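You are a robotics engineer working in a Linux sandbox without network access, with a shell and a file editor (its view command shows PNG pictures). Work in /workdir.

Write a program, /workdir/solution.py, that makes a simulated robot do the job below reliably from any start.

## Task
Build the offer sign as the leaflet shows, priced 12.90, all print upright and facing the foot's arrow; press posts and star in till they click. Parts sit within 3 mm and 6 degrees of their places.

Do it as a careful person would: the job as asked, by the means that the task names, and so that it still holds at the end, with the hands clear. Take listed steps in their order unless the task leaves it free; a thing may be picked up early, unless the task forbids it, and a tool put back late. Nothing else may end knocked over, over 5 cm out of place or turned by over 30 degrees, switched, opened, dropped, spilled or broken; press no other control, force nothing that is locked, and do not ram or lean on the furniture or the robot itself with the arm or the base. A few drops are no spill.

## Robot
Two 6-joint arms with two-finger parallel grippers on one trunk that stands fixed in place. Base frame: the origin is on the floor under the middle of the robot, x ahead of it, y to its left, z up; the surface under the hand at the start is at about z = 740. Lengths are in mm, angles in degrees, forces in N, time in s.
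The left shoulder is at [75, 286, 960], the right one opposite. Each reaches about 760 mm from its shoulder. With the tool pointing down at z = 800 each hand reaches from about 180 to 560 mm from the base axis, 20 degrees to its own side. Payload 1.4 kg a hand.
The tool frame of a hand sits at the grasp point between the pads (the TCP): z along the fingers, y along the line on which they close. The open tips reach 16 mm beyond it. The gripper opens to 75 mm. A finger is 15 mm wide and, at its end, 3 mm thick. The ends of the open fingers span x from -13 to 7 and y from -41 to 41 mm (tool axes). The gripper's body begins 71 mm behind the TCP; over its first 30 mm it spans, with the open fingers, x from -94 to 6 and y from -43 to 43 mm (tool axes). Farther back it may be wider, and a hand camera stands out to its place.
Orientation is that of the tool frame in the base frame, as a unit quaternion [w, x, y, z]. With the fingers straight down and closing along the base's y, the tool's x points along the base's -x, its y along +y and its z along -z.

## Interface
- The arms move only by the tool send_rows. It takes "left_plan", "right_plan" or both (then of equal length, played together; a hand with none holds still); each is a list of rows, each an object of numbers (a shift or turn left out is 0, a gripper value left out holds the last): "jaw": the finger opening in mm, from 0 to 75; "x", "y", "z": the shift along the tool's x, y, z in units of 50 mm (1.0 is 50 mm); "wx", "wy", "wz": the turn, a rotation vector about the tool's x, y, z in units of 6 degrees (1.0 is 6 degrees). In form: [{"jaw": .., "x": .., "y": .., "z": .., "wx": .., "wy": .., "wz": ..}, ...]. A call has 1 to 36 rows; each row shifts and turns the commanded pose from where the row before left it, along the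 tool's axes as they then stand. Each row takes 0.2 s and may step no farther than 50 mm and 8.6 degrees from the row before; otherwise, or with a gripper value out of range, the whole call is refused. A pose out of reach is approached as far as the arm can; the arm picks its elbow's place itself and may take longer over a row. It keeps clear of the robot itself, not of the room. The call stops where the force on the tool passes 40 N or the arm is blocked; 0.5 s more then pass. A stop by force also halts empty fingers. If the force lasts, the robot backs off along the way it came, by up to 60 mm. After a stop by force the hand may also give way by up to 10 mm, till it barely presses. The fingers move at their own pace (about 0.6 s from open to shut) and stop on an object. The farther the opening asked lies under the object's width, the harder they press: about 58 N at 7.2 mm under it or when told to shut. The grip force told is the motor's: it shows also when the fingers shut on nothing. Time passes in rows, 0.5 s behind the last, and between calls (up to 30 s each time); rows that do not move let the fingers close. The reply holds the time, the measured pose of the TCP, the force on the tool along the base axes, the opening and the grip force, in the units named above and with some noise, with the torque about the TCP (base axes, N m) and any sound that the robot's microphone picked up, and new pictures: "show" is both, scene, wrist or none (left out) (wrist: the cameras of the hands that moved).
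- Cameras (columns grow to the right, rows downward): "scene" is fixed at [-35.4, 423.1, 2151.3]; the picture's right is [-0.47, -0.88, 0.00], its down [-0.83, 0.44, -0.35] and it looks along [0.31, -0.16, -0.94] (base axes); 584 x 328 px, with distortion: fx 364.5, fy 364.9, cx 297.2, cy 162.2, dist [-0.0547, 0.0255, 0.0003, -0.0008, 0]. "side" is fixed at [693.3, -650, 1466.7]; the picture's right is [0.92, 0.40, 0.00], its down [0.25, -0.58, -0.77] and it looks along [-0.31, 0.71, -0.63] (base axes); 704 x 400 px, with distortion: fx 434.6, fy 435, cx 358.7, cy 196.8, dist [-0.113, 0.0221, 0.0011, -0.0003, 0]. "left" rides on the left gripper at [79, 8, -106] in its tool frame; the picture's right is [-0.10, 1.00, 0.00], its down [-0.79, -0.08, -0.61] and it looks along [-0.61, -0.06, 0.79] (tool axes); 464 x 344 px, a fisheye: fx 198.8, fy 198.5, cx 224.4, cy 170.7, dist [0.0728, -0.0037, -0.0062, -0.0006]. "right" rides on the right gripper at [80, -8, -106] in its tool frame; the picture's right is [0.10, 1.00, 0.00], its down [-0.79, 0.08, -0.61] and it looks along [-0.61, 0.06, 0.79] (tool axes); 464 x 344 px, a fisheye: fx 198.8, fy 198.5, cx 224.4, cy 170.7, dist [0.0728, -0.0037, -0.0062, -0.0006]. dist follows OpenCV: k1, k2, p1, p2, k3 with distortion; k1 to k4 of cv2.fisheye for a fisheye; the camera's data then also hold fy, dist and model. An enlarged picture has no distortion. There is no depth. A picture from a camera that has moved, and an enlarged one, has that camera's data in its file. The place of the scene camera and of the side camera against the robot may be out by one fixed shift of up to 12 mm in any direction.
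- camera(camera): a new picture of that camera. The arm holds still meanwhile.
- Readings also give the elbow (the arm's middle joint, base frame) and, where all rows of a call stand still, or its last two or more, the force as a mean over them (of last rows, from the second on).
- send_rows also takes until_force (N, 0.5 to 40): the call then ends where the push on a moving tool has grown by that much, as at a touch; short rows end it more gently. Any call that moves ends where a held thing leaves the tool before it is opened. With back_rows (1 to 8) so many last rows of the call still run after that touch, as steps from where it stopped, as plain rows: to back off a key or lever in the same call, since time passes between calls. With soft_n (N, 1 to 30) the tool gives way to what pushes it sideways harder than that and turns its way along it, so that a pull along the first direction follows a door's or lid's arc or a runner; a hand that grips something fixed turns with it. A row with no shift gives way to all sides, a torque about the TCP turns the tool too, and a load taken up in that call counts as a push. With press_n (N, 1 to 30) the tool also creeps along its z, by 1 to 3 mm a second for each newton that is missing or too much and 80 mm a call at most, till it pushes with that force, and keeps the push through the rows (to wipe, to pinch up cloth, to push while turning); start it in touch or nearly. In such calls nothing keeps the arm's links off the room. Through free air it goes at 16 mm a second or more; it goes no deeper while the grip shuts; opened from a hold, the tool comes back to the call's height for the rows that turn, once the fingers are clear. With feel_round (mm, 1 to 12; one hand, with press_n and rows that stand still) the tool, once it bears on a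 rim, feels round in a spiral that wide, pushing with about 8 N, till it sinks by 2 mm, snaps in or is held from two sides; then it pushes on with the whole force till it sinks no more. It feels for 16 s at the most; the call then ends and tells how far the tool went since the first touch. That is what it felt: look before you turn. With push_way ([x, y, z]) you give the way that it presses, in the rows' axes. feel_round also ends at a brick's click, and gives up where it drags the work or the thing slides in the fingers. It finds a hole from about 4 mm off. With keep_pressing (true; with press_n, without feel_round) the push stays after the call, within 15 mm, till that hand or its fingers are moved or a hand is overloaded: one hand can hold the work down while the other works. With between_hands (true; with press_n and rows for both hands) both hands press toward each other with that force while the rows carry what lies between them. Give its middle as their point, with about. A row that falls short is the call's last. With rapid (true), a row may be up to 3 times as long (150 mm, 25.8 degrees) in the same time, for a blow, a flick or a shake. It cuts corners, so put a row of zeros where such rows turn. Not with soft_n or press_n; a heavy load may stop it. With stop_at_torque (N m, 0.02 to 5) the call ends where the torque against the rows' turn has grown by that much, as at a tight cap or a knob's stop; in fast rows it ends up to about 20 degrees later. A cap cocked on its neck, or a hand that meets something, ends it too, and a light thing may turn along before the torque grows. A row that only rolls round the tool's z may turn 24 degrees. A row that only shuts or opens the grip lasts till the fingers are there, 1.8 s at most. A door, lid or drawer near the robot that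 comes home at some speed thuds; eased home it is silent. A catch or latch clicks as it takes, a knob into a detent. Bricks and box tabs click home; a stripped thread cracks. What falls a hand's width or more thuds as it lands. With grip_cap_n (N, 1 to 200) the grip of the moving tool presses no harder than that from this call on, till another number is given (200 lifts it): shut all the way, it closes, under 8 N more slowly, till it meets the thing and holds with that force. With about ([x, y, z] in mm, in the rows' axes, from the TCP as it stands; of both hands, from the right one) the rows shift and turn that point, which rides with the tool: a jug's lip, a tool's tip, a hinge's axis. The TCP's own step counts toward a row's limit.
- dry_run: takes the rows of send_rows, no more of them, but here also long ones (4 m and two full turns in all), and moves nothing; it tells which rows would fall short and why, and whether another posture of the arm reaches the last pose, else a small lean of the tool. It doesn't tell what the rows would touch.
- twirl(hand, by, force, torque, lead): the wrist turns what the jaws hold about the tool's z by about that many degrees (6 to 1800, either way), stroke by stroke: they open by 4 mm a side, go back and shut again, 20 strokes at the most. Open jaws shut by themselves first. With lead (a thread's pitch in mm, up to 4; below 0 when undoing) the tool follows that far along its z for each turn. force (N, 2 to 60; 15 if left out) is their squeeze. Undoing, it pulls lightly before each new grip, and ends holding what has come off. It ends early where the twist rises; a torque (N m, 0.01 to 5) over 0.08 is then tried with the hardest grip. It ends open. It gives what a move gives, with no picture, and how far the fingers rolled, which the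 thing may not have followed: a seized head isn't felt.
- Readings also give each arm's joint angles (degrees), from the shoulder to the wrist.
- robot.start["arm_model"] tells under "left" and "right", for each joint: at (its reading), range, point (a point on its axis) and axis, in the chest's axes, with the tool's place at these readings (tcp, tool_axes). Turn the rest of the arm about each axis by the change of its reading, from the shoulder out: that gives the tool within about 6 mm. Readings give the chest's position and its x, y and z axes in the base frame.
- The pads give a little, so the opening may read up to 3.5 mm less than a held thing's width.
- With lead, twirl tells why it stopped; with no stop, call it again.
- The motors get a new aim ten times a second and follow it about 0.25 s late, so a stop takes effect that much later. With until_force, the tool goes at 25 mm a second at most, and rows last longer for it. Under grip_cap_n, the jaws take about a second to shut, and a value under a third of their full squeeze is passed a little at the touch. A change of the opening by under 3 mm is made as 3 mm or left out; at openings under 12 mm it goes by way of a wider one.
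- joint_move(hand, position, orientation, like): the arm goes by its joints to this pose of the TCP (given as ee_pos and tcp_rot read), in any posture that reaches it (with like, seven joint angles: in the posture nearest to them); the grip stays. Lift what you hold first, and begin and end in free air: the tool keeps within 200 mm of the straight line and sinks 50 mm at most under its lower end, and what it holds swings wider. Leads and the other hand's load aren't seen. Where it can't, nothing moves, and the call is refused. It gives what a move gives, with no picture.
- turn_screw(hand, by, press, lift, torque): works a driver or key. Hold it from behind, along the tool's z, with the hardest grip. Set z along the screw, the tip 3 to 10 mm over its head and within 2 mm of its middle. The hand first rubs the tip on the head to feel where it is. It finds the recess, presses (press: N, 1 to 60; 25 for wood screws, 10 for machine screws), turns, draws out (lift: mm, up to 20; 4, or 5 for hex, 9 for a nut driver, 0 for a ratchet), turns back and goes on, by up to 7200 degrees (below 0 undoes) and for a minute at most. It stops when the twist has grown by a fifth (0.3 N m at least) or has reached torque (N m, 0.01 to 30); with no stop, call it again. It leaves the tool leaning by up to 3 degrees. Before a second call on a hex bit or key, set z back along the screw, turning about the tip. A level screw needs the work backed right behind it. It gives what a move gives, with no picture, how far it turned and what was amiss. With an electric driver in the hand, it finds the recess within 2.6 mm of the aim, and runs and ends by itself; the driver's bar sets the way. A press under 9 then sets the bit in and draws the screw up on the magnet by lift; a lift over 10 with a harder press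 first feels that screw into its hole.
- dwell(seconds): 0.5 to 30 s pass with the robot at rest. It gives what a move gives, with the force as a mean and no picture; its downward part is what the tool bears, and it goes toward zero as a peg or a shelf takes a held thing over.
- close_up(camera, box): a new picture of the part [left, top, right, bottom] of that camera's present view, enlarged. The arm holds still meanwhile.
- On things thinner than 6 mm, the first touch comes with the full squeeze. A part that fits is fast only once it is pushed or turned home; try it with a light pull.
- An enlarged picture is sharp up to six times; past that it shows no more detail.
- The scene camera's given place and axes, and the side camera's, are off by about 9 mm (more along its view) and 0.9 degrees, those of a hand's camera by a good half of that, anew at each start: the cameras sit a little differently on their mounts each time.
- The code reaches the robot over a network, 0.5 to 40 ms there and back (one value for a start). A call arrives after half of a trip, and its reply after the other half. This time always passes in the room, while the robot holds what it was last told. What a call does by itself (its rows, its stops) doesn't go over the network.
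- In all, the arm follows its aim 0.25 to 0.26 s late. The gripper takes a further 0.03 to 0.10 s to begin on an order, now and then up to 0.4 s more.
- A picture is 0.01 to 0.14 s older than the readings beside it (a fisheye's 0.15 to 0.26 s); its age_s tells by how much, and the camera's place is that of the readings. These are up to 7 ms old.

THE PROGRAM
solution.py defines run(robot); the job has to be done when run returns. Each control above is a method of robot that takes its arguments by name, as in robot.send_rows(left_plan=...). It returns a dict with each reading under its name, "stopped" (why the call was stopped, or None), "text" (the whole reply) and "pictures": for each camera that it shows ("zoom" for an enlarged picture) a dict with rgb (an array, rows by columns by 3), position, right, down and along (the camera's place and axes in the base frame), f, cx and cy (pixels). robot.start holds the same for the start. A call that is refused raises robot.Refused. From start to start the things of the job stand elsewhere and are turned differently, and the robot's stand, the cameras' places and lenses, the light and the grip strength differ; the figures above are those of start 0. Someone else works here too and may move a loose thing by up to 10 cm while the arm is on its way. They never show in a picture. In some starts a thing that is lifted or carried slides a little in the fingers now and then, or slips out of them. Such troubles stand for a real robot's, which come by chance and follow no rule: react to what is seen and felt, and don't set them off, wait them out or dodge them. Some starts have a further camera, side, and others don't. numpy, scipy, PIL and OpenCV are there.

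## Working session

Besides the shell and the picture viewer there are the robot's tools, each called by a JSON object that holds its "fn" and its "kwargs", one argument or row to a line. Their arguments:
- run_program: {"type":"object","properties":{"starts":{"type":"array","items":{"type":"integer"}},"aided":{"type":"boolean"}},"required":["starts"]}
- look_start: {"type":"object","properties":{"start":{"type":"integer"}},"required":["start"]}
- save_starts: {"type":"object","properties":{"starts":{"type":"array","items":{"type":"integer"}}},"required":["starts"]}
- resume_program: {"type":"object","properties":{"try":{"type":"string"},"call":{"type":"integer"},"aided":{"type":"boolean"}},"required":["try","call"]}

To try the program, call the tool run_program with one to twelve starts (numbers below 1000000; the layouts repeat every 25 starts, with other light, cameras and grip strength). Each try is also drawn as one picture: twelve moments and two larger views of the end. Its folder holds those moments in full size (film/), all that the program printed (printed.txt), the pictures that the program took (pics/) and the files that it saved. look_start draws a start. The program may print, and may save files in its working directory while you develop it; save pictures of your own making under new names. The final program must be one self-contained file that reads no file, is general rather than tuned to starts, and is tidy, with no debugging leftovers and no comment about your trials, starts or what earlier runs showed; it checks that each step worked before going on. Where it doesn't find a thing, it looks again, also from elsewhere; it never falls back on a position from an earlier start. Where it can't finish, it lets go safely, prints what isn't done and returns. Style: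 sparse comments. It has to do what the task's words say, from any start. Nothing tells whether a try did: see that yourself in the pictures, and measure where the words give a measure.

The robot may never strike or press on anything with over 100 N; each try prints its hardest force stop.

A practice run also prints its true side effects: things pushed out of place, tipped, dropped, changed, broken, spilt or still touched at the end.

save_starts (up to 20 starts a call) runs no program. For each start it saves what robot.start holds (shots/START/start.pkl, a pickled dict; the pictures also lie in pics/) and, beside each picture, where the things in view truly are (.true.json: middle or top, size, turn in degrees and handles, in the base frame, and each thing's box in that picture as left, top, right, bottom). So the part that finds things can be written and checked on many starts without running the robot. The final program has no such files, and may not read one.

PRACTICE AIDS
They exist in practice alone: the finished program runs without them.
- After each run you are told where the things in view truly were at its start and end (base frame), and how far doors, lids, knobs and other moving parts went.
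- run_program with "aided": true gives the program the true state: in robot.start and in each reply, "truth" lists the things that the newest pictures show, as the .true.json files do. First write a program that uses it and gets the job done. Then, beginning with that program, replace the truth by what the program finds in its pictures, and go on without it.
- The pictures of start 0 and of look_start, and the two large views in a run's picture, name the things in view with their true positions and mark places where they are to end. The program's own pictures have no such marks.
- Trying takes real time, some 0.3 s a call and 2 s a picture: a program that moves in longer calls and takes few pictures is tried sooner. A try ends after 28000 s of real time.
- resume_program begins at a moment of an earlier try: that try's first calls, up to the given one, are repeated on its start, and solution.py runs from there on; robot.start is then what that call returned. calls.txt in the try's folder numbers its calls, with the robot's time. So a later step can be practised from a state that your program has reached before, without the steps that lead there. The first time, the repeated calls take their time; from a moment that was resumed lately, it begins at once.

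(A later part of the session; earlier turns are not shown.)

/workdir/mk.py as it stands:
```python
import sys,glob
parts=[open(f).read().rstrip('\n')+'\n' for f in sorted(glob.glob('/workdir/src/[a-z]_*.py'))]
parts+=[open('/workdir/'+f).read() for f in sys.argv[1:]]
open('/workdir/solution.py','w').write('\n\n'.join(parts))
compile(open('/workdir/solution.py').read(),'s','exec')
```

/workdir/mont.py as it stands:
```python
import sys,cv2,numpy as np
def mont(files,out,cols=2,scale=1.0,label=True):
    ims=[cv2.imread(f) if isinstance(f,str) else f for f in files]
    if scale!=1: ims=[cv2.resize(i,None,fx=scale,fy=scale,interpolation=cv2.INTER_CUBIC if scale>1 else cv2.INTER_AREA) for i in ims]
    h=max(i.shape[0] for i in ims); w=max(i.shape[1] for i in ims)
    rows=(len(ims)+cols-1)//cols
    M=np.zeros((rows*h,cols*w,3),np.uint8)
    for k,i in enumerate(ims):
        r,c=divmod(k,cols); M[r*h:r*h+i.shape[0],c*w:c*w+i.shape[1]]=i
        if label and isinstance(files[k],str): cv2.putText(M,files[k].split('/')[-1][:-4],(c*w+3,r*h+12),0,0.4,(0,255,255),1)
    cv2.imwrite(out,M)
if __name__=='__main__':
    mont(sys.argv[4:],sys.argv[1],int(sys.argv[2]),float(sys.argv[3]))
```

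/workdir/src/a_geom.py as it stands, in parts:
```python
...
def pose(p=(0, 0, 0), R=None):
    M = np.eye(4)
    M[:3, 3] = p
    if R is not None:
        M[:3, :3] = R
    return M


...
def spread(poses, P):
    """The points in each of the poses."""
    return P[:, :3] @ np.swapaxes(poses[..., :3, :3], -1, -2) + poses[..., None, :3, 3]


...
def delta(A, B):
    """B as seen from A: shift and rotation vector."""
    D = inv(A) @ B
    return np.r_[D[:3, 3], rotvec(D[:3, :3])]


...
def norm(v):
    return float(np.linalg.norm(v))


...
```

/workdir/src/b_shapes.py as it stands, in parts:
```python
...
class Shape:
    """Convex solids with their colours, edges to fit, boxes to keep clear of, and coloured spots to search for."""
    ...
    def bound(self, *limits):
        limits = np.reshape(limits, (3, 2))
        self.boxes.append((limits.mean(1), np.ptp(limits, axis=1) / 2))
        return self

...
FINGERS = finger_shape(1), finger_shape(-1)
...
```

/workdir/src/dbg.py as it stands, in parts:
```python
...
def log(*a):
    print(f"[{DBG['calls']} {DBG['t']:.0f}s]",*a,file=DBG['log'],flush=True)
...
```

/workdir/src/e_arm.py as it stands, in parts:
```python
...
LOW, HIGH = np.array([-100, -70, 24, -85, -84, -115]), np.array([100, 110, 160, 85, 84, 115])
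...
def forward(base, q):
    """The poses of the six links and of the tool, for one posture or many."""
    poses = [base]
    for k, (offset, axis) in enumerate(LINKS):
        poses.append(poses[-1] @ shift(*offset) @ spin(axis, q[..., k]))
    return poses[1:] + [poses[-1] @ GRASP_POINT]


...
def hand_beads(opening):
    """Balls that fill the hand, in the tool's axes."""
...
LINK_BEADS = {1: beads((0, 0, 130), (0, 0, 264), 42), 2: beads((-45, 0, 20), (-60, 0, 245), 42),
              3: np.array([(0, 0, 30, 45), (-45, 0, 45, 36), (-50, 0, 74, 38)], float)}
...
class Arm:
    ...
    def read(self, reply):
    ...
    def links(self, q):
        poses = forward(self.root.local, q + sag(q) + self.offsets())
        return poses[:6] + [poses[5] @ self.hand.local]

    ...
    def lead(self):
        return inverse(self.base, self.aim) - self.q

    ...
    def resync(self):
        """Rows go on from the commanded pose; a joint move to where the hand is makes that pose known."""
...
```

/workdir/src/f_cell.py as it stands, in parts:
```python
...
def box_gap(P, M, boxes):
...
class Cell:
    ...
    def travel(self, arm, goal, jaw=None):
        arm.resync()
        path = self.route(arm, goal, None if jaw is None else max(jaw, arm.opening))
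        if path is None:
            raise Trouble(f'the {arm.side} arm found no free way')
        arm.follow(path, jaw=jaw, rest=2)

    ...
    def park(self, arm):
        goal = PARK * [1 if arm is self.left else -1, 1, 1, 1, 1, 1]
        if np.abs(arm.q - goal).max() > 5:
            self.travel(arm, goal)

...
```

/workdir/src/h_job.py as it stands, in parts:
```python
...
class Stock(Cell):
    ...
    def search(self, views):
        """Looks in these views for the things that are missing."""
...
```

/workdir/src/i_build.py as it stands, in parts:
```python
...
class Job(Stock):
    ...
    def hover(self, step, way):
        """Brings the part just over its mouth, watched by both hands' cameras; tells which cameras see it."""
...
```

```bash
cd /workdir; for s in 0 9; do tail -n +14 runs/017_start$s/log.txt | cut -c1-200; echo; done; grep -v fit# runs/017_start2/log.txt | cut -c1-200
```

```text
[42 87s] rail to [440. 520.  40.] left 22.251587253156718
[45 103s]   fit#15 near d1.1 slatb 0.89 top  0.73
[47 105s]   fit#16 close d1.2 top  0.82
[49 108s] grasp miss [-0.2  0.5  1.3 -0.2  0.2  0. ]
[50 109s] shut 21.6 [ 0.7  0.7  1.7 -0.2  0.2  0.1]
[51 112s] lifted 21.6 [ 2.8  1.7  3.7 -0.4  0.8  0. ]
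[52 112s]   fit#17 held d1.3 slatb 0.87 top  0.69
[52 112s] in hand [0.8 0.  2.3 0.  0.5 0.1]
[60 128s]   fit#18 rail d1.0 slatb 0.74 top  0.76
[66 145s]   fit#19 near d4.7 foot 0.73 postb 0.18
[68 147s]   fit#20 close d2.3 foot 0.69
[74 152s] grasp miss [ 0.1 -1.8 -0.2  0.4  0.1  0.1]
[75 154s] shut 35.9 [ 0.2 -0.4 -0.7  0.   0.3 -0. ]
[77 162s]    ! send_rows None ["right hand out of reach, approached as far as the arm can: row 34 (row 34: the arm would meet the robot's body; short by 5.0 mm and 2.0 degrees)"]
[78 163s]    ! send_rows None ["right hand out of reach, approached as far as the arm can: row 1 (row 1: the arm would meet the robot's body; short by 5.0 mm and 2.0 degrees)"]
[78 163s] drag [ 375.    21.4 -170.7] [ 345.   25. -160.] tilt 1.8 z 740.9 [13.3  2.5  1.7]
[80 166s] drag [ 370.6   26.9 -172.2] [ 345.   25. -160.] tilt 3.5 z 740.5 [10.1  3.6  1.3]
[82 170s] drag [ 367.8   26.8 -172.3] [ 345.   25. -160.] tilt 3.5 z 740.3 [9.9 6.6 2.4]
[89 178s]    ! send_rows None ['right hand out of reach, approached as far as the arm can: row 1 (row 1: joint 4 at its end (1 is at the shoulder); short by 8.0 mm and 3.0 degrees)']
[90 178s]   fit#21 foot d2.7 foot 0.74
[90 178s] foot [385.9  37.2 175.9] [389.0, 42.0, 757.0]
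[96 196s]   fit#22 near d2.7 foot 0.64 tileb 0.65
[98 198s]   fit#23 close d1.9 foot 0.77
[99 200s] grasp miss [ 0.9 -0.2 -0.2  0.2  0.2  0.1]
[100 201s] shut 35.9 [ 1.2 -0.1 -0.3  0.1  0.2  0.1]
[102 205s] drag [ 339.3   26.1 -161.3] [ 345.   25. -160.] tilt 1.0 z 742.2 [11.6  0.7 -1. ]
[108 213s]   fit#24 foot d2.3 foot 0.68 slatb 0.48 tileb 0.70 tile 0.34 tile 0.53
[108 213s] foot [ 343.4   28.1 -162. ] [349.0, 33.0, 757.0]
[108 213s] post right m24 x0 z145 yaw180 p30 r0 s0 [1. 1.]
[113 229s]   fit#25 near d3.6 foot 0.67 slatb 0.75 names 0.35 heads 0.55 star 0.20 postb 0.76 post 0.67 post 0.63 top  0.49
[115 231s]   fit#26 close d3.4 post 0.69 post 0.70
[120 236s] grasp miss [ 0.1  1.1  2.2 -0.2 -0.   0.1]
[121 237s] shut 17.6 [ 0.   1.2  2.2 -0.2 -0.   0.1]
[122 240s] lifted 17.6 [ 2.9  1.1  1.6 -0.1  0.5  0.1]
[123 240s]   fit#27 held d2.1 leaf 0.65 foot 0.64 slatb 0.74 names 0.30 heads 0.53 postb 0.73 post 0.59 post 0.69 top  0.58
[123 240s] in hand [1.  0.2 1.9 0.2 0.3 0.1]
[129 254s]   fit#28 hover d3.9 foot 0.86 slatb 0.75 names 0.50 star 0.52 post 0.76 tileb 0.58 tile 0.61 postb 0.64 post 0.76
[136 259s]   fit#30 mouth d4.2 foot 0.77 slatb 0.59 post 0.67
[136 259s] hover miss 0.4 seen shift [ 0.4 -0.4 -1.2  0.3  0.1  0.2] off [ 0.4 -0.3 -1.6] in hand [ 2.8  0.2  3.3  0.2 -0.4  0.2]

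[42 89s] rail to [380. 320. -60.] left 18.65525416773747
[45 102s]   fit#15 near d3.4 foot 0.68 top  0.74 pricc 0.66
[47 104s]   fit#16 close d1.7 top  0.84
[51 109s] grasp miss [ 0.4 -0.9  1.   0.3  0.1  0.1]
[52 110s] shut 21.6 [ 0.3 -0.5  0.5  0.   0.   0.1]
[53 113s] lifted 21.6 [ 0.6 -1.2  3.3  0.5  0.4  0.1]
[54 113s]   fit#17 held d1.6 foot 0.64 top  0.72 pricc 0.71
[54 113s] in hand [-0.1  0.   0.6  0.   0.5  0.1]
[62 125s]   fit#18 rail d2.4 slatb 0.80 star 0.49 top  0.72 pricc 0.54
[68 143s]   fit#19 near d3.0 foot 0.77 tileb 0.62
[70 145s]   fit#20 close d2.6 foot 0.76
[73 148s] grasp miss [-0.5  0.9 -0.3 -0.2  0.2  0. ]
[74 150s] shut 36.0 [ 0.  -0.2  0.  -0.   0.3 -0.1]
[76 156s]    ! send_rows None ["right hand out of reach, approached as far as the arm can: row 22 (row 22: the arm would meet the robot's body; short by 3.0 mm and 0.0 degrees)"]
[76 156s] drag [368.5  34.5  69.2] [345.  25.  70.] tilt 0.6 z 738.7 [14.5  4.8  0.6]
[78 159s]    ! send_rows None ["right hand out of reach, approached as far as the arm can: row 4 (row 4: the arm would meet the robot's body; short by 3.0 mm and 0.0 degrees)"]
[78 159s] drag [366.1  32.7  69.2] [345.  25.  70.] tilt 1.3 z 737.6 [13.   5.3  0.9]
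[80 161s] drag [366.   32.5  69.2] [345.  25.  70.] tilt 2.0 z 736.8 [11.1  6.4  1.6]
[88 172s]   fit#21 foot d2.0 foot 0.79 tileb 0.43
[88 172s] foot [379.2  28.7  67.6] [385.0, 29.0, 757.0]
[95 192s]   fit#22 near d2.9 foot 0.83 tileb 0.70
[97 194s]   fit#23 close d2.2 foot 0.63
[103 200s] grasp miss [ 1.2  0.4 -0.   0.  -0.1 -0.2]
[104 201s] shut 30.0 [ 1.3  0.9 -0.3  0.1  0.3 -0.1]
[106 205s] drag [351.2  26.6  68.4] [345.  25.  70.] tilt 1.3 z 740.4 [16.  -2.1  1.2]
[112 213s]   fit#24 foot d1.7 foot 0.74
[112 213s] foot [361.4  28.1  67.1] [367.0, 27.0, 757.0]
[115 216s]   fit#25 near d1.8 foot 0.83 tileb 0.72
[117 217s]   fit#26 close d1.7 foot 0.65
[118 219s] grasp miss [ 0.3  0.5 -1.3 -0.3 -0.2 -0.2]
[119 221s] shut 30.0 [ 0.7 -0.2 -0.5 -0.   0.   0.1]
[121 224s] drag [350.8  25.8  68.5] [345.  25.  70.] tilt 1.1 z 739.2 [10.4  8.4  0. ]
[127 232s]   fit#27 foot d1.3 foot 0.76
[127 232s] foot [359.3  28.2  67.8] [363.0, 27.0, 757.0]
[130 235s]   fit#28 near d3.2 foot 0.82 tileb 0.71
[132 237s]   fit#29 close d3.2 foot 0.68
[136 241s] grasp miss [ 0.   0.7 -1.  -0.   0.  -0. ]
[137 242s] shut 30.0 [ 0.3 -0.5 -0.9  0.2  0.1  0.1]
[139 245s] drag [349.9  26.   68.9] [345.  25.  70.] tilt 0.9 z 739.3 [8.9 9.5 0.4]
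[145 254s]   fit#30 foot d1.4 foot 0.76
[145 254s] foot [358.1  27.9  68.3] [362.0, 27.0, 757.0]
[145 254s] post right m24 x0 z120 yaw90 p60 r0 s0 [-1. -1.]
[151 273s]   fit#31 near d3.7 leaf 0.45 postb 0.77 post 0.68 post 0.84
[153 275s]   fit#32 close d0.7 post 0.79
[155 278s] grasp miss [ 0.  -0.3 -0.5  0.1  0.2  0.1]
[156 279s] shut 23.7 [-0.  -0.4 -0.5  0.   0.2  0.2]
[157 282s] lifted 23.7 [16.4  1.   4.7 -0.   2.3  0.7]
[158 282s]   fit#33 held d3.9 leaf 0.41 postb 0.37 post 0.71 post 0.83
[158 282s] in hand [-0.   1.2 -0.2  0.3  0.1 -0. ]
[165 299s]   fit#34 hover d5.6 leaf 0.51 foot 0.77 tileb 0.74 tile 0.66 tile 0.63 tile 0.65 tile 0.40 tile 0.52 tile 0.41 post 0.75
[177 308s]   fit#36 mouth d6.6 foot 0.75 tileb 0.61 tile 0.68 post 0.69
[177 308s] hover miss 5.3 seen shift [-0.3  0.   0.4  0.6  0.   0.3] off [ 1.1 -5.2  1.1] in hand [-0.1  0.5 -0.3  0.3 -0.   0.9]
[189 316s]   fit#38 mouth d4.2 foot 0.77 tileb 0.52 tile 0.71 tile 0.46 post 0.63
[189 316s] hover miss 3.3 seen shift [ 0.5 -0.2 -1.5  0.4 -0.  -0. ] off [-0.7 -3.  -0.6] in hand [-0.1  0.4 -0.2  0.3  0.   0.7]
[193 320s]    ! send_rows None ["right hand out of reach, approached as far as the arm can: row 1 (row 1: the arm would meet the robot's body; short by 4.0 mm and 1.0 degrees)"]
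[196 322s]    ! send_rows None ["right hand out of reach, approached as far as the arm can: row 1 (row 1: the arm would meet the robot's body; short by 3.0 mm and 1.0 degrees)"]
[201 325s]   fit#40 mouth d4.3 foot 0.78 tileb 0.58 tile 0.63 post 0.69
[201 325s] hover miss 7.4 seen shift [ 0.7 -0.4 -2.1  0.4 -0.   0.2] off [-0.3 -7.4 -0.8] in hand [-0.1  0.3 -0.2  0.3  0.1  0.6]

[42 87s] foot goal [320.  75.  90.]
[42 87s] rail to [ 360. -260.  -80.] right 20.955798377297423
[49 106s] grasp miss [ 0.5  0.3 -0.1 -0.   0.4 -0.1]
[50 107s] shut 21.7 [ 0.6  0.2  1.6  0.2  0.3 -0.1]
[51 111s] lifted 21.7 [ 1.9  0.9  4.9 -0.4  0.7 -0. ]
[52 111s] in hand [-0.3  0.2  1.7 -0.1  0.1 -0. ]
[69 147s] grasp miss [ 0.7 -0.3 -0.3  0.   0.  -0.4]
[70 148s] shut 30.0 [ 0.4  0.9 -0.2  0.1  0.  -0.2]
[72 154s] drag [315.2  72.6  91.1] [320.  75.  90.] tilt 1.5 z 741.8 [13.7  0.3  1.1]
[78 164s] foot [323.7  74.4  90.3] [324.0, 79.0, 757.0]
[78 164s] post right m24 x0 z120 yaw90 p60 r0 s0 [-1. -1.]
[89 186s] grasp miss [-0.4 -0.6  0.3  0.2 -0.  -0.1]
[90 188s] shut 23.7 [-0.5 -0.2  0.4 -0.  -0.  -0.1]
[91 191s] lifted 23.7 [16.2 -1.3  4.   0.1  2.6 -0.4]
[92 191s] in hand [ 0.  -1.2 -0.3  0.3  0.1  0. ]
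[100 209s]    ! send_rows None ["right hand out of reach, approached as far as the arm can: row 1 (row 1: the arm would meet the robot's body; short by 3.0 mm and 1.0 degrees)"]
[101 209s]    ! send_rows None ["right hand out of reach, approached as far as the arm can: row 1 (row 1: the arm would meet the robot's body; short by 3.0 mm and 1.0 degrees)"]
[102 210s]    ! send_rows None ["right hand out of reach, approached as far as the arm can: row 1 (row 1: the arm would meet the robot's body; short by 3.0 mm and 2.0 degrees)"]
[105 212s]    ! send_rows None ["right hand out of reach, approached as far as the arm can: row 1 (row 1: the arm would meet the robot's body; short by 3.0 mm and 2.0 degrees)"]
[110 215s] hover miss 9.3 seen shift [ 0.2  0.   0.5  0.2 -0.   0.3] off [ 4.7 -8.3  1.9] in hand [ 0.4 -2.7 -3.6 -0.  -0.2  0.4]
[114 219s]    ! send_rows None ["right hand out of reach, approached as far as the arm can: row 1 (row 1: the arm would meet the robot's body; short by 5.0 mm and 1.0 degrees)"]
[115 220s]    ! send_rows None ["right hand out of reach, approached as far as the arm can: row 1 (row 1: the arm would meet the robot's body; short by 7.0 mm and 2.0 degrees)"]
[116 221s]    ! send_rows None ["right hand out of reach, approached as far as the arm can: row 1 (row 1: the arm would meet the robot's body; short by 7.0 mm and 2.0 degrees)"]
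[117 221s]    ! send_rows None ["right hand out of reach, approached as far as the arm can: row 1 (row 1: the arm would meet the robot's body; short by 6.0 mm and 2.0 degrees)"]
[118 222s]    ! send_rows None ["right hand out of reach, approached as far as the arm can: row 1 (row 1: the arm would meet the robot's body; short by 5.0 mm and 2.0 degrees)"]
[119 223s]    ! send_rows None ["right hand out of reach, approached as far as the arm can: row 1 (row 1: the arm would meet the robot's body; short by 6.0 mm and 2.0 degrees)"]
[122 224s] hover miss 14.3 seen shift [ 0.2 -1.4 -2.1 -0.1 -0.3  0.1] off [  7.7 -13.3   1.4] in hand [ 0.4 -2.7 -3.7 -0.  -0.1  0.4]
[126 229s]    ! send_rows None ["right hand out of reach, approached as far as the arm can: row 1 (row 1: the arm would meet the robot's body; short by 17.0 mm and 2.0 degrees)"]
[127 230s]    ! send_rows None ["right hand out of reach, approached as far as the arm can: row 1 (row 1: the arm would meet the robot's body; short by 15.0 mm and 2.0 degrees)"]
[128 231s]    ! send_rows None ["right hand out of reach, approached as far as the arm can: row 1 (row 1: the arm would meet the robot's body; short by 14.0 mm and 2.0 degrees)"]
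[129 231s]    ! send_rows None ["right hand out of reach, approached as far as the arm can: row 1 (row 1: the arm would meet the robot's body; short by 14.0 mm and 2.0 degrees)"]
[130 232s]    ! send_rows None ["right hand out of reach, approached as far as the arm can: row 1 (row 1: the arm would meet the robot's body; short by 15.0 mm and 2.0 degrees)"]
[131 233s]    ! send_rows None ["right hand out of reach, approached as far as the arm can: row 1 (row 1: the arm would meet the robot's body; short by 14.0 mm and 2.0 degrees)"]
[134 234s] hover miss 39.5 seen shift [ 0.7 -1.3 -2.1  0.  -0.3 -0.1] off [ 26.5 -31.2  -1.1] in hand [ 0.4 -2.9 -3.7  0.  -0.1  0.4]
```

```bash
cd /workdir; ls runs/017_start2/film; cat > ck.py <<'EOF'
from dev import *
import io,base64,zlib,types
def load(path):
    G={k:v for k,v in globals().items()}; G.update(robot=None,F0=FINGERS[0],F1=FINGERS[1])
    class U(pickle.Unpickler):
        def persistent_load(s,k): return np.zeros([int(v) for v in k.split()[1:]]+[3],np.uint8) if k.startswith('rgb ') else G[k]
    return U(io.BytesIO(zlib.decompress(base64.b64decode(open(glob.glob(path)[-1]).read())))).load()
EOF
cat > t.py <<'EOF'
from ck import *
for s in (0,2,9):
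    j,e,n=load(f'runs/017_start{s}/ck_*hover.b64')
    for a in j.arms: print(s,a.side,a.q,a.lead(),a.bias,a.hand.pose[:3,3],[l[:3,3].round() for l in a.links(a.q)[2:5]])
EOF
python3 t.py; python3 mont.py v/m.png 2 1 $(ls runs/017_start2/film/* | tail -2) runs/017_start2/o_*hover*.jpg
```

```text
00_0s.png
01_20s.png
02_32s.png
03_50s.png
04_67s.png
05_87s.png
06_102s.png
07_125s.png
08_154s.png
09_182s.png
10_206s.png
11_234s.png
0 left [ -3.94  39.34 104.18   4.95  49.64 -21.15] [-0.12  0.89 -0.76 -0.63  0.7  -0.18] [ 0.14  0.15 -0.18 -0.06  0.11  0.13] [478.82 133.05 835.5 ] [array([ 245.,  283., 1166.]), array([ 438.,  270., 1003.]), array([475., 268., 939.])]
0 right [43.88 29.49 83.85 28.27 10.06 28.66] [ 0.07 -1.   -0.99 -0.75 -0.15  0.08] [ 0.07 -0.35 -0.14 -0.35  0.02  0.15] [434.41  41.15 926.46] [array([ 171., -203., 1191.]), array([ 351.,  -32., 1147.]), array([ 383.,   -1., 1088.])]
2 left [-20.48  48.49 104.39  -5.81  67.6  -17.12] [-0.19  0.59 -0.08 -0.79  0.41 -0.3 ] [ 0.05  0.08  0.19 -0.52  0.04 -0.02] [391.44   7.83 817.89] [array([ 260.,  224., 1137.]), array([413., 168., 945.]), array([452., 154., 883.])]
2 right [ 69.39   4.78 134.46  10.65  60.77  51.06] [ -8.26  49.47 -16.26 -84.84  20.39 -32.33] [-0.08 -0.04 -0.21  0.07  0.51 -0.23] [280.29 -46.64 906.12] [array([  61., -263., 1225.]), array([ 135.,  -71., 1079.]), array([ 149.,  -33., 1017.])]
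9 left [-30.7   58.23  78.1   19.56  61.01  -6.97] [-0.14  0.8  -0.54 -0.15  0.72 -0.1 ] [-0.    0.24 -0.14 -0.03  0.04  0.03] [389.84 -63.98 811.7 ] [array([ 264.,  181., 1100.]), array([447.,  75., 962.]), array([473.,  60., 895.])]
9 right [ 71.04  22.08 109.3   57.27  67.98  96.21] [-1.68 10.39  0.87 -3.17 17.32  4.27] [ 0.04 -0.07  0.09 -0.12  0.75  0.06] [296.32 -54.25 902.4 ] [array([ 107., -189., 1205.]), array([ 182.,   20., 1085.]), array([ 177.,    7., 1013.])]
```

View /workdir/v/m.png

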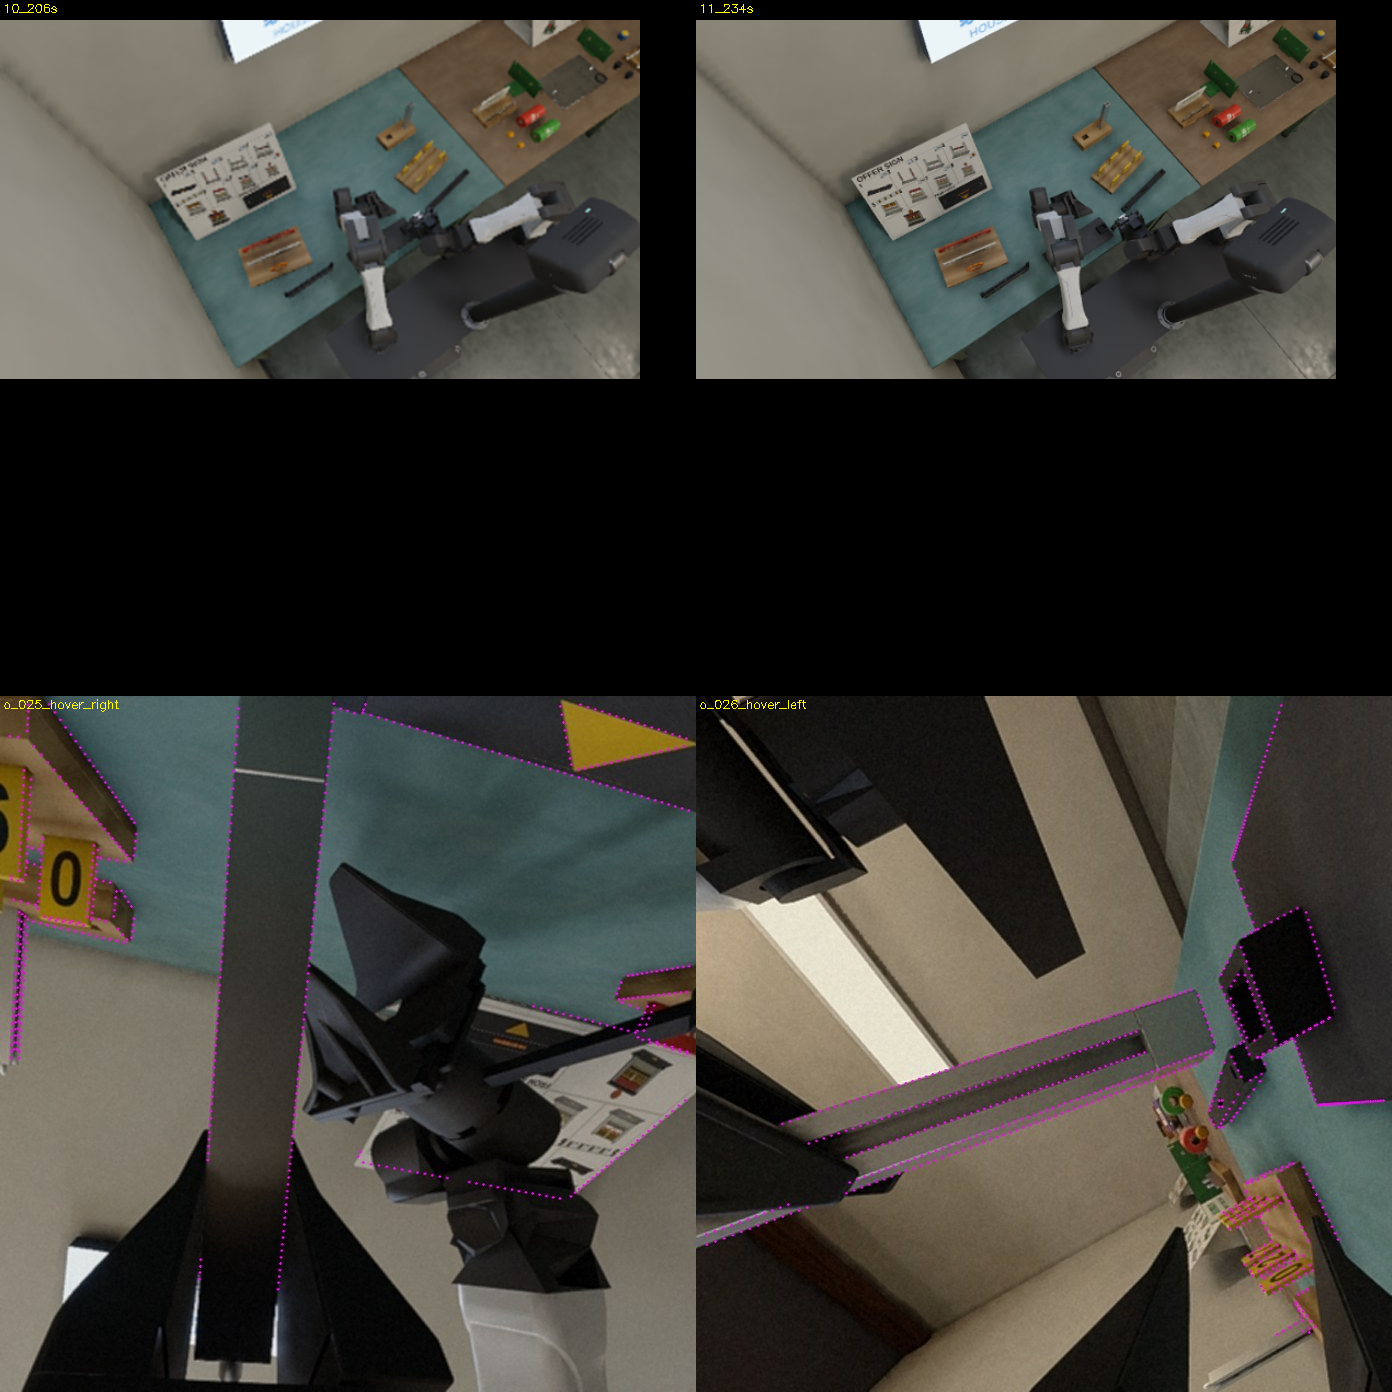

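```bash
cd /workdir; cat > ex/e6.py <<'EOF'
def run(robot):
    j=Job(robot); rng=np.random.default_rng(0); out=[]
    for a in j.arms: j.park(a)
    for arm,s,n in ((j.right,-1,130),(j.left,1,40)):
        j.travel(arm,np.array([-35*s,0,110,40,0,0.])); arm.resync()
        q=rng.uniform(LOW+3,HIGH-3,(400000,6)); L=forward(arm.base,q); G=L[-1]
        ok=(G[:,0,3]>120)&(G[:,0,3]<420)&(G[:,2,3]>700)&(G[:,2,3]<1150)&(G[:,2,2]<-0.15)&(np.abs(G[:,1,3])<450)&(np.minimum(L[3][:,0,3],L[4][:,0,3])<290)&(np.minimum(L[3][:,0,3],L[4][:,0,3])>90)
        q,G=q[ok],G[ok]; left=np.ones(len(q),bool)
        for c in range(n):
            rows=[]; idx=[]; cur=arm.aim; qc=arm.q; tot=np.zeros(2)
            k=rng.choice(np.flatnonzero(left))
            while len(rows)<30:
                d=delta(cur,G[k]); tot+=norm(d[:3]),norm(d[3:])
                if tot[0]>3700 or tot[1]>690: break
                rows.append(dict(zip(('x','y','z','wx','wy','wz'),(d/[50,50,50,6,6,6]).tolist()))); idx.append(k); left[k]=False; cur=G[k]
                dist=np.abs(q-q[k]).max(1)+999*~left; k=dist.argmin()
            try: r=robot.dry_run(**{arm.side+'_plan':rows})
            except robot.Refused as e: print(e); continue
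            out.append((arm.side,q[idx],{k:v for k,v in r.items() if k!='pictures'}))
        j.park(arm)
    pickle.dump((out,[a.base for a in j.arms]),open('d.pkl','wb'))
    print(out[0][2]['text'][:700]); print(list(out[0][2]))
EOF
python3 mk.py src/dbg.py ex/e6.py
```

```text
(no output)
```

{"fn": "run_program", "kwargs": {
  "starts": [2],
  "aided": true
}}

```text
start 2: the program ran to its end; ended at 53 s after 184 calls; force stops 0; side effects: none; picture: runs/018_start2/film.png
truly, at the start (base frame, mm): sign foot middle [467.0, 113.0, 757.0], turned 90.0 degrees; name slat middle [504.0, 426.0, 769.0], turned -100.0 degrees; header slat middle [558.0, 416.0, 769.0], turned -100.0 degrees; price cassette middle [357.0, 371.0, 778.0], turned -90.0 degrees; figure nine tile middle [443.0, -175.0, 780.0], turned -77.0 degrees; figure one tile middle [475.0, -311.0, 780.0], turned -77.0 degrees; figure zero tile middle [505.0, -160.0, 780.0], turned -77.0 degrees; figure two tile middle [521.0, -228.0, 780.0], turned -77.0 degrees; top rail middle [331.0, 98.0, 749.0], turned 79.0 degrees; sign post middle [669.0, -281.0, 846.0], turned -89.0 degrees; sign post middle [668.0, -201.0, 846.0], turned -89.0 degrees; sale star middle [449.0, 435.0, 788.0], turned -100.0 degrees; end cap middle [349.0, -632.0, 751.0], turned -178.0 degrees; end cap middle [409.0, -632.0, 751.0], turned -178.0 degrees; figure five tile middle [459.0, -243.0, 780.0], turned -77.0 degrees; figure seven tile middle [537.0, -296.0, 780.0], turned -77.0 degrees
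truly, at the end (base frame, mm): sign foot middle [467.0, 113.0, 757.0], turned 90.0 degrees; name slat middle [504.0, 426.0, 769.0], turned -100.0 degrees; header slat middle [558.0, 416.0, 769.0], turned -100.0 degrees; price cassette middle [357.0, 371.0, 778.0], turned -90.0 degrees; figure nine tile middle [443.0, -175.0, 780.0], turned -77.0 degrees; figure one tile middle [475.0, -311.0, 780.0], turned -77.0 degrees; figure zero tile middle [505.0, -160.0, 780.0], turned -77.0 degrees; figure two tile middle [521.0, -228.0, 780.0], turned -77.0 degrees; top rail middle [331.0, 98.0, 749.0], turned 79.0 degrees; sign post middle [669.0, -281.0, 846.0], turned -89.0 degrees; sign post middle [668.0, -201.0, 846.0], turned -89.0 degrees; sale star middle [449.0, 435.0, 788.0], turned -100.0 degrees; end cap middle [349.0, -632.0, 751.0], turned -178.0 degrees; end cap middle [409.0, -632.0, 751.0], turned -178.0 degrees
right hand would fall short: row 4, 5, 6, 11, 12, 13, 14, 15, 16, 17, 18, 21, 22, 27 (row 4: the arm would meet the robot's body; short by 64.0 mm and 5.0 degrees; another posture of the arm reaches the last pose)
['stopped', 'text', 'right hand would fall short', 'truth']
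```

```bash
cd /workdir; cat > t.py <<'EOF'
from dev import *
import re
import matplotlib
EOF
cat > t.py <<'EOF'
from dev import *
import re,collections
out,bases=pickle.load(open('runs/018_start2/d.pkl','rb')); B=dict(left=bases[0],right=bases[1])
X=[];Y=[];Q=[];why=collections.Counter();first=[]
for side,q,r in out:
    m=re.search(r'short: row ([\d, ]+)\(row (\d+): (.*?); short by ([\d.]+) mm and ([\d.]+)',r['text']); y=np.zeros(len(q),bool)
    if m: y[[int(v)-1 for v in m.group(1).split(',')]]=True; why[m.group(3)]+=1
    L=np.stack(forward(B[side],q),1)
    X.append(L);Y.append(y);Q.append(np.c_[q,np.full(len(q),side=='left')])
X,Y,Q=map(np.concatenate,(X,Y,Q)); print(why,len(Y),Y.mean()); pickle.dump((X,Y,Q),open('v/body.pkl','wb'))
ims=[]
for k in (3,4,6):
  for a,b,o in ((1,0,(450,0)),(2,0,(-600,0))):
    im=np.full((400,800,3),255,np.uint8)
    for p,y in zip(X[:,k,:3,3],Y): cv2.circle(im,(int((p[a]+o[0])*.85),int(400-p[b]*.85)),2,(0,0,255) if y else (0,160,0),-1)
    cv2.putText(im,f'link {k} x vs {"xyz"[a]}',(5,15),0,.5,0); ims.append(im)
mont(ims,'v/m.png',2)
EOF
python3 t.py
```

```text
Counter({"the arm would meet the robot's body": 130, 'the arm would meet the other arm': 9, 'joint 6 at its end (1 is at the shoulder)': 3, 'joint 3 at its end (1 is at the shoulder)': 2, 'joint 4, 6 at its end (1 is at the shoulder)': 1}) 5093 0.44001570783428234
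```

View /workdir/v/m.png

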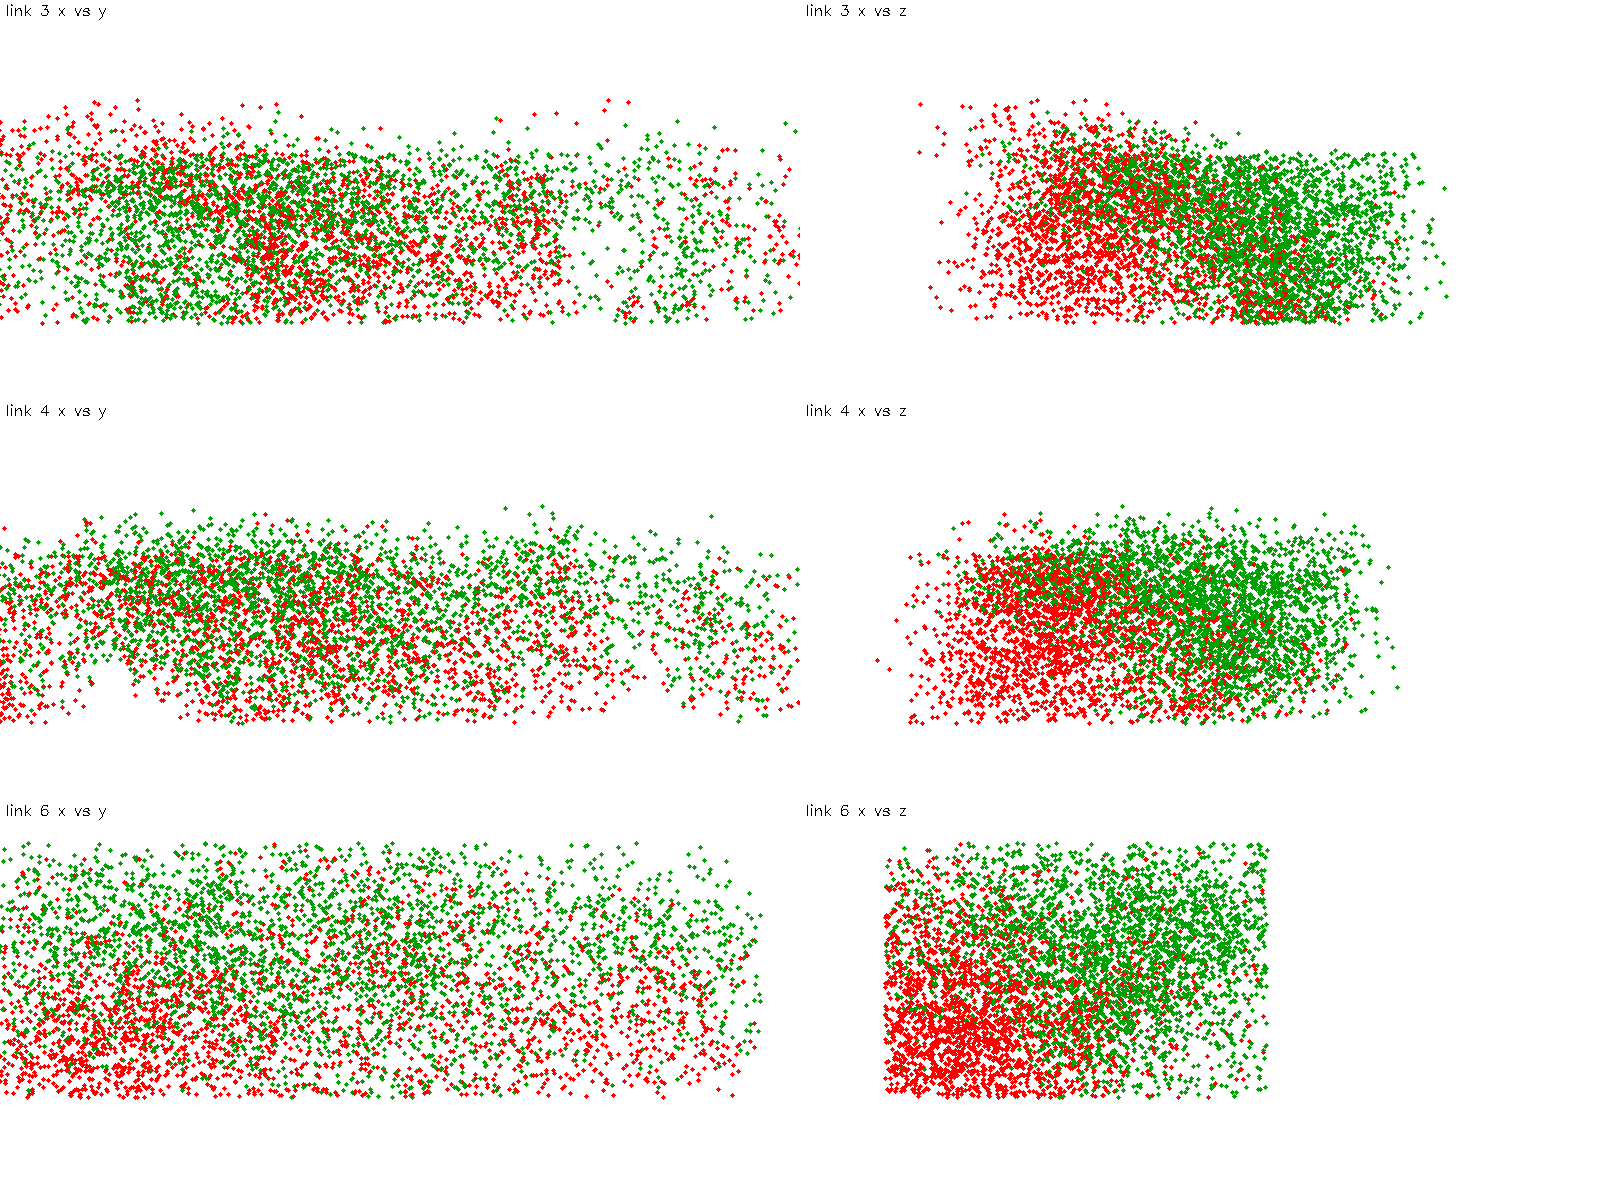

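```bash
cd /workdir; cat > t.py <<'EOF'
from dev import *
from scipy.optimize import differential_evolution
X,Y,Q=pickle.load(open('v/body.pkl','rb'))
groups={**LINK_BEADS,6:hand_beads(75.)}; groups[6]=groups[6][(groups[6][:,3]>9)|(np.arange(len(groups[6]))%5==0)]
P=np.concatenate([spread(X[:,k],b) for k,b in groups.items()],1).astype(np.float32); r=np.concatenate([b[:,3] for b in groups.values()]).astype(np.float32); who=np.concatenate([[k]*len(b) for k,b in groups.items()])
# free-space carving: for grid points, least distance to a ball of an allowed posture
from scipy.spatial import cKDTree
ok=~Y; ims=[]
Pm=P[ok].copy(); Pm[...,1]=np.abs(Pm[...,1])
def dist(G):
    d=np.full(len(G),1e3)
    for rad in np.unique(r):
        d=np.minimum(d,cKDTree(Pm[:,r==rad].reshape(-1,3)).query(G,distance_upper_bound=150)[0]-rad)
    return d
xs=np.arange(0,300,10.)
print('least x reached by ball surfaces; rows z, columns |y|')
ys=np.arange(0,481,40); print('     ',ys)
for z in range(1250,680,-30):
    G=np.array([(x,y,z) for y in ys for x in np.arange(0,300,4.)]); d=dist(G).reshape(len(ys),-1)
    print('%5d'%z,np.array([4*np.argmax(row<0) if (row<0).any() else 999 for row in d]))
EOF
python3 t.py
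```

```text
least x reached by ball surfaces; rows z, columns |y|
      [  0  40  80 120 160 200 240 280 320 360 400 440 480]
 1250 [60 52 48 40 36  0  0  0  0  0  0  0 92]
 1220 [16 56 36 40  0  0  0  0  0  0  0  0 56]
 1190 [64 44 40 40  0  0  0  0  0  0  0  0 56]
 1160 [52 16 48 32  0  0  0  0  0  0  0  0  0]
 1130 [44 48 16  0  0  0  0  0  0  0  0  0  0]
 1100 [60 56 36 32  0  0  0  0  0  0  0  0 68]
 1070 [56 52 52 36  0  0  0  0  0  0  0  0 68]
 1040 [32 24 60 16 36  0  0  0  0  0  0 56 72]
 1010 [24 56 56 56 40  0  0  0  0  0  0 72 72]
  980 [ 52  64  56  56  60  80  96 124 128 112  72  76  80]
  950 [ 72  52  68  32  12  32 112 108 112 104 112  84  72]
  920 [ 84  68  84 100  28  52 108 112 120 116 104  84  88]
  890 [132  96 112  48  68  80 112 112 140 116 116 100 140]
  860 [132 164 168 164 160 148 160 140 160 196 184 188 168]
  830 [176 176 160 180 180 168 184 180 172 164 188 204 176]
  800 [188 172 180 164 180 172 184 168 196 172 212 184 148]
  770 [192 192 184 196 180 192 168 160 168 124 152 168 136]
  740 [152 184 172 176 204 144 156 164 152 136 200 156 204]
  710 [172 212 160 176 184 208 180 152 200 164 268 999  80]
```

```bash
cd /workdir; cat > t.py <<'EOF'
from dev import *
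from scipy.optimize import minimize
X,Y,Q=pickle.load(open('v/body.pkl','rb'))
groups={**LINK_BEADS,6:hand_beads(75.)}; groups[6]=groups[6][(groups[6][:,3]>9)|(np.arange(len(groups[6]))%7==0)]
keep=~np.r_[False,Y[:-1]]
keep&=(np.abs(X[:,6,1,3])<400)
X,Y,Q=X[keep],Y[keep],Q[keep]; print(len(Y),Y.mean())
P=np.concatenate([spread(X[:,k],b) for k,b in groups.items()],1).astype(np.float32); r=np.concatenate([b[:,3] for b in groups.values()]).astype(np.float32); who=np.concatenate([[k]*len(b) for k,b in groups.items()])
def G(p):
    a,z0,z1,b,c,m1,m2=p
    sh=Shape().bound(-200,a,-500,500,z0,z1)
    g1=(box_gap(P.reshape(-1,3),np.eye(4),sh.boxes).reshape(P.shape[:2])-r).min(1)-m1
    g2=(np.hypot(P[...,0]-b,P[...,1])-r).min(1)-c
    return g1,g2
def loss(p):
    g=np.minimum(*G(p)); pr=1/(1+np.exp(np.clip(g/5,-30,30))); pr=.005+.93*pr+.04
    return -np.mean(np.where(Y,np.log(pr),np.log(1-pr)))
for p0 in ([150,700,850,0,90,30,0],[120,780,830,-50,140,60,0]):
    res=minimize(loss,p0,method='Nelder-Mead',options=dict(maxfev=500,initial_simplex=np.r_[[p0],p0+25*np.eye(7)])); print(res.x,res.fun)
g1,g2=G(res.x); g=np.minimum(g1,g2)
for name,gg,m in (('shelf',g1,g1<g2),('pole',g2,g1>=g2)):
  print(name,[f'{lo}:{Y[m&(gg>=lo)&(gg<hi)].sum()}/{(m&(gg>=lo)&(gg<hi)).sum()}' for lo,hi in zip([-99,-30,-20,-10,0,10,20,30,50],[-30,-20,-10,0,10,20,30,50,999])])
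bad=Y&(g>25); print(Q[bad][:25].round())
EOF
time python3 t.py 2>&1 | grep -v Warn
```

```text
2677 0.09637654090399701
[146.45 783.52 846.71  81.57 -22.58  15.3   -9.84] 0.1354185863183998
[149.47 781.26 848.41  80.   -22.    12.47  65.42] 0.13532996814475148
shelf ['-99:63/63', '-30:35/35', '-20:40/42', '-10:34/42', '0:17/72', '10:5/92', '20:4/100', '30:6/179', '50:20/1338']
pole ['-99:0/0', '-30:0/0', '-20:3/4', '-10:8/14', '0:8/17', '10:3/27', '20:1/33', '30:6/77', '50:5/542']
[[  12.    5.  149.   45.   47.   35.    0.]
 [ -67.  -33.  135.   72.  -69.  -16.    0.]
 [ -57.   -7.  148.   79.  -23.   51.    0.]
 [ -24.  -37.  157.   27.  -10.   -4.    0.]
 [  69.  -38.  153.   40.   79.   24.    0.]
 [   1.  -40.  147.   71.    4. -101.    0.]
 [ -65.  -24.  134.   79.  -14.  -16.    0.]
 [ -71.  -11.  137.   79.  -24.  -25.    0.]
 [ -55.  -11.  143.   82.  -31.  -27.    0.]
 [  67.  -43.  141.   72.   18.  -91.    0.]
 [ -28.  -33.  155.   48.  -56.  -29.    0.]
 [  35.  -35.  147.   79.   30.  -24.    0.]
 [  31.  -37.  135.   70.   63.   13.    0.]
 [  36.  -49.  145.   76.   46.  -92.    0.]
 [  58.  -34.  152.   72.   46.  -88.    0.]
 [  73.   39.   71.   -6.  -31.   76.    0.]
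 [  63.  -18.  147.   71.   67.   16.    0.]
 [  75.   54.   54.   18.  -16.   13.    0.]
 [  76.   53.   59.   14.  -16.  -76.    0.]
 [   4.  -47.  144.   58.  -16.   15.    0.]
 [  63.  -38.  155.   49.   73.   47.    0.]
 [ -23.  -47.  149.   34.  -61.  -15.    1.]
 [ -18.  -24.  146.   46.  -48.  -14.    1.]
 [ -71.   48.   64.   26.   61.   75.    1.]
 [ -76.   38.   52.   47.   -5.  -83.    1.]]
real	0m11.895s
user	0m20.725s
sys	0m2.504s
```

```bash
cd /workdir; cat > t.py <<'EOF'
from dev import *
from scipy.optimize import minimize
X,Y,Q=pickle.load(open('v/body.pkl','rb'))
groups={**LINK_BEADS,6:hand_beads(75.)}; groups[6]=groups[6][(groups[6][:,3]>9)|(np.arange(len(groups[6]))%7==0)]
keep=~np.r_[False,Y[:-1]]
keep&=(np.abs(X[:,6,1,3])<400)&(Q[:,0]*(1-2*Q[:,6])<72)
X,Y,Q=X[keep],Y[keep],Q[keep]; print(len(Y),Y.mean())
base=pickle.load(open('runs/018_start2/d.pkl','rb'))[1][1]
ex=np.array([[71.04,22.08,109.3,57.27,67.98,96.21],[69.39,4.78,134.46,10.65,60.77,51.06]])
X=np.r_[X,np.stack(forward(base,ex),1)]; Y=np.r_[Y,True,True]; Q=np.r_[Q,np.c_[ex,[0,0]]]
P=np.concatenate([spread(X[:,k],b) for k,b in groups.items()],1).astype(np.float32); r=np.concatenate([b[:,3] for b in groups.values()]).astype(np.float32); who=np.concatenate([[k]*len(b) for k,b in groups.items()])
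H=who==6
def seg(P,a,b):
    d=b-a; t=np.clip(((P-a[:,None])*d[:,None]).sum(-1)/(d*d).sum(-1)[:,None],0,1); return np.linalg.norm(P-a[:,None]-t[...,None]*d[:,None],axis=-1)
g3=(seg(P[:,H],X[:,1,:3,3],X[:,2,:3,3])-r[H]).min(1)
g4=(seg(P[:,H],X[:,0,:3,3]-[0,0,70],X[:,0,:3,3])-r[H]).min(1)
def G(p):
    a,z0,z1,m1,b,c,r3,r4=p
    sh=Shape().bound(-200,a,-500,500,z0,z1)
    g1=(box_gap(P.reshape(-1,3),np.eye(4),sh.boxes).reshape(P.shape[:2])-r).min(1)-m1
    g2=(np.hypot(P[...,0]-b,P[...,1])-r).min(1)-c
    return np.array([g1,g2,g3-r3,g4-r4])
def loss(p):
    g=G(p).min(0); pr=1/(1+np.exp(np.clip(g/4,-30,30))); pr=.005+.99*pr
    return -np.mean(np.where(Y,np.log(pr),np.log(1-pr)))
for p0 in ([150,780,850,15,0,60,45,50],):
    res=minimize(loss,p0,method='Nelder-Mead',options=dict(maxfev=1200,initial_simplex=np.r_[[p0],p0+15*np.eye(8)])); print(res.x,res.fun)
gs=G(res.x); g=gs.min(0); print(gs[:,-2:].T)
for k,name in enumerate(('shelf','pole','upper','base')):
  m=gs.argmin(0)==k;gg=g
  print(name,[f'{lo}:{Y[m&(gg>=lo)&(gg<hi)].sum()}/{(m&(gg>=lo)&(gg<hi)).sum()}' for lo,hi in zip([-99,-30,-20,-10,0,10,20,30,50],[-30,-20,-10,0,10,20,30,50,999])])
bad=Y&(g>12); print(np.c_[Q[bad],gs.T[bad]].round())
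EOF
time python3 t.py 2>&1 | grep -v Warn
```

```text
2419 0.07358412567176519
[154.4  774.36 851.03   7.3   -2.66 -42.12  35.24  49.12] 0.0484199769681238
[[ -2.39 157.3  187.08 220.12]
 [ -4.72 161.54 193.4  198.27]]
shelf ['-99:31/31', '-30:29/29', '-20:31/33', '-10:30/34', '0:10/56', '10:2/78', '20:0/76', '30:0/144', '50:2/921']
pole ['-99:0/0', '-30:0/0', '-20:0/0', '-10:0/0', '0:0/0', '10:0/0', '20:0/0', '30:0/0', '50:1/57']
upper ['-99:1/1', '-30:6/6', '-20:5/5', '-10:5/10', '0:7/14', '10:0/23', '20:0/27', '30:0/98', '50:1/675']
base ['-99:2/2', '-30:3/3', '-20:4/4', '-10:8/10', '0:2/9', '10:0/6', '20:0/7', '30:0/21', '50:0/41']
[[ -71.   48.   64.   26.   61.   75.    1.   71.  158.  247.  436.]
 [ -70.   25.   73.   69.   10. -109.    1.  124.  163.  205.  309.]
 [ -68.   17.   91.   14.   12. -111.    1.  184.  170.  255.  377.]
 [  69.  -11.  132.   80.   59.  -93.    1.  111.  275.   65.   75.]]
real	0m7.558s
user	0m13.131s
sys	0m1.626s
```

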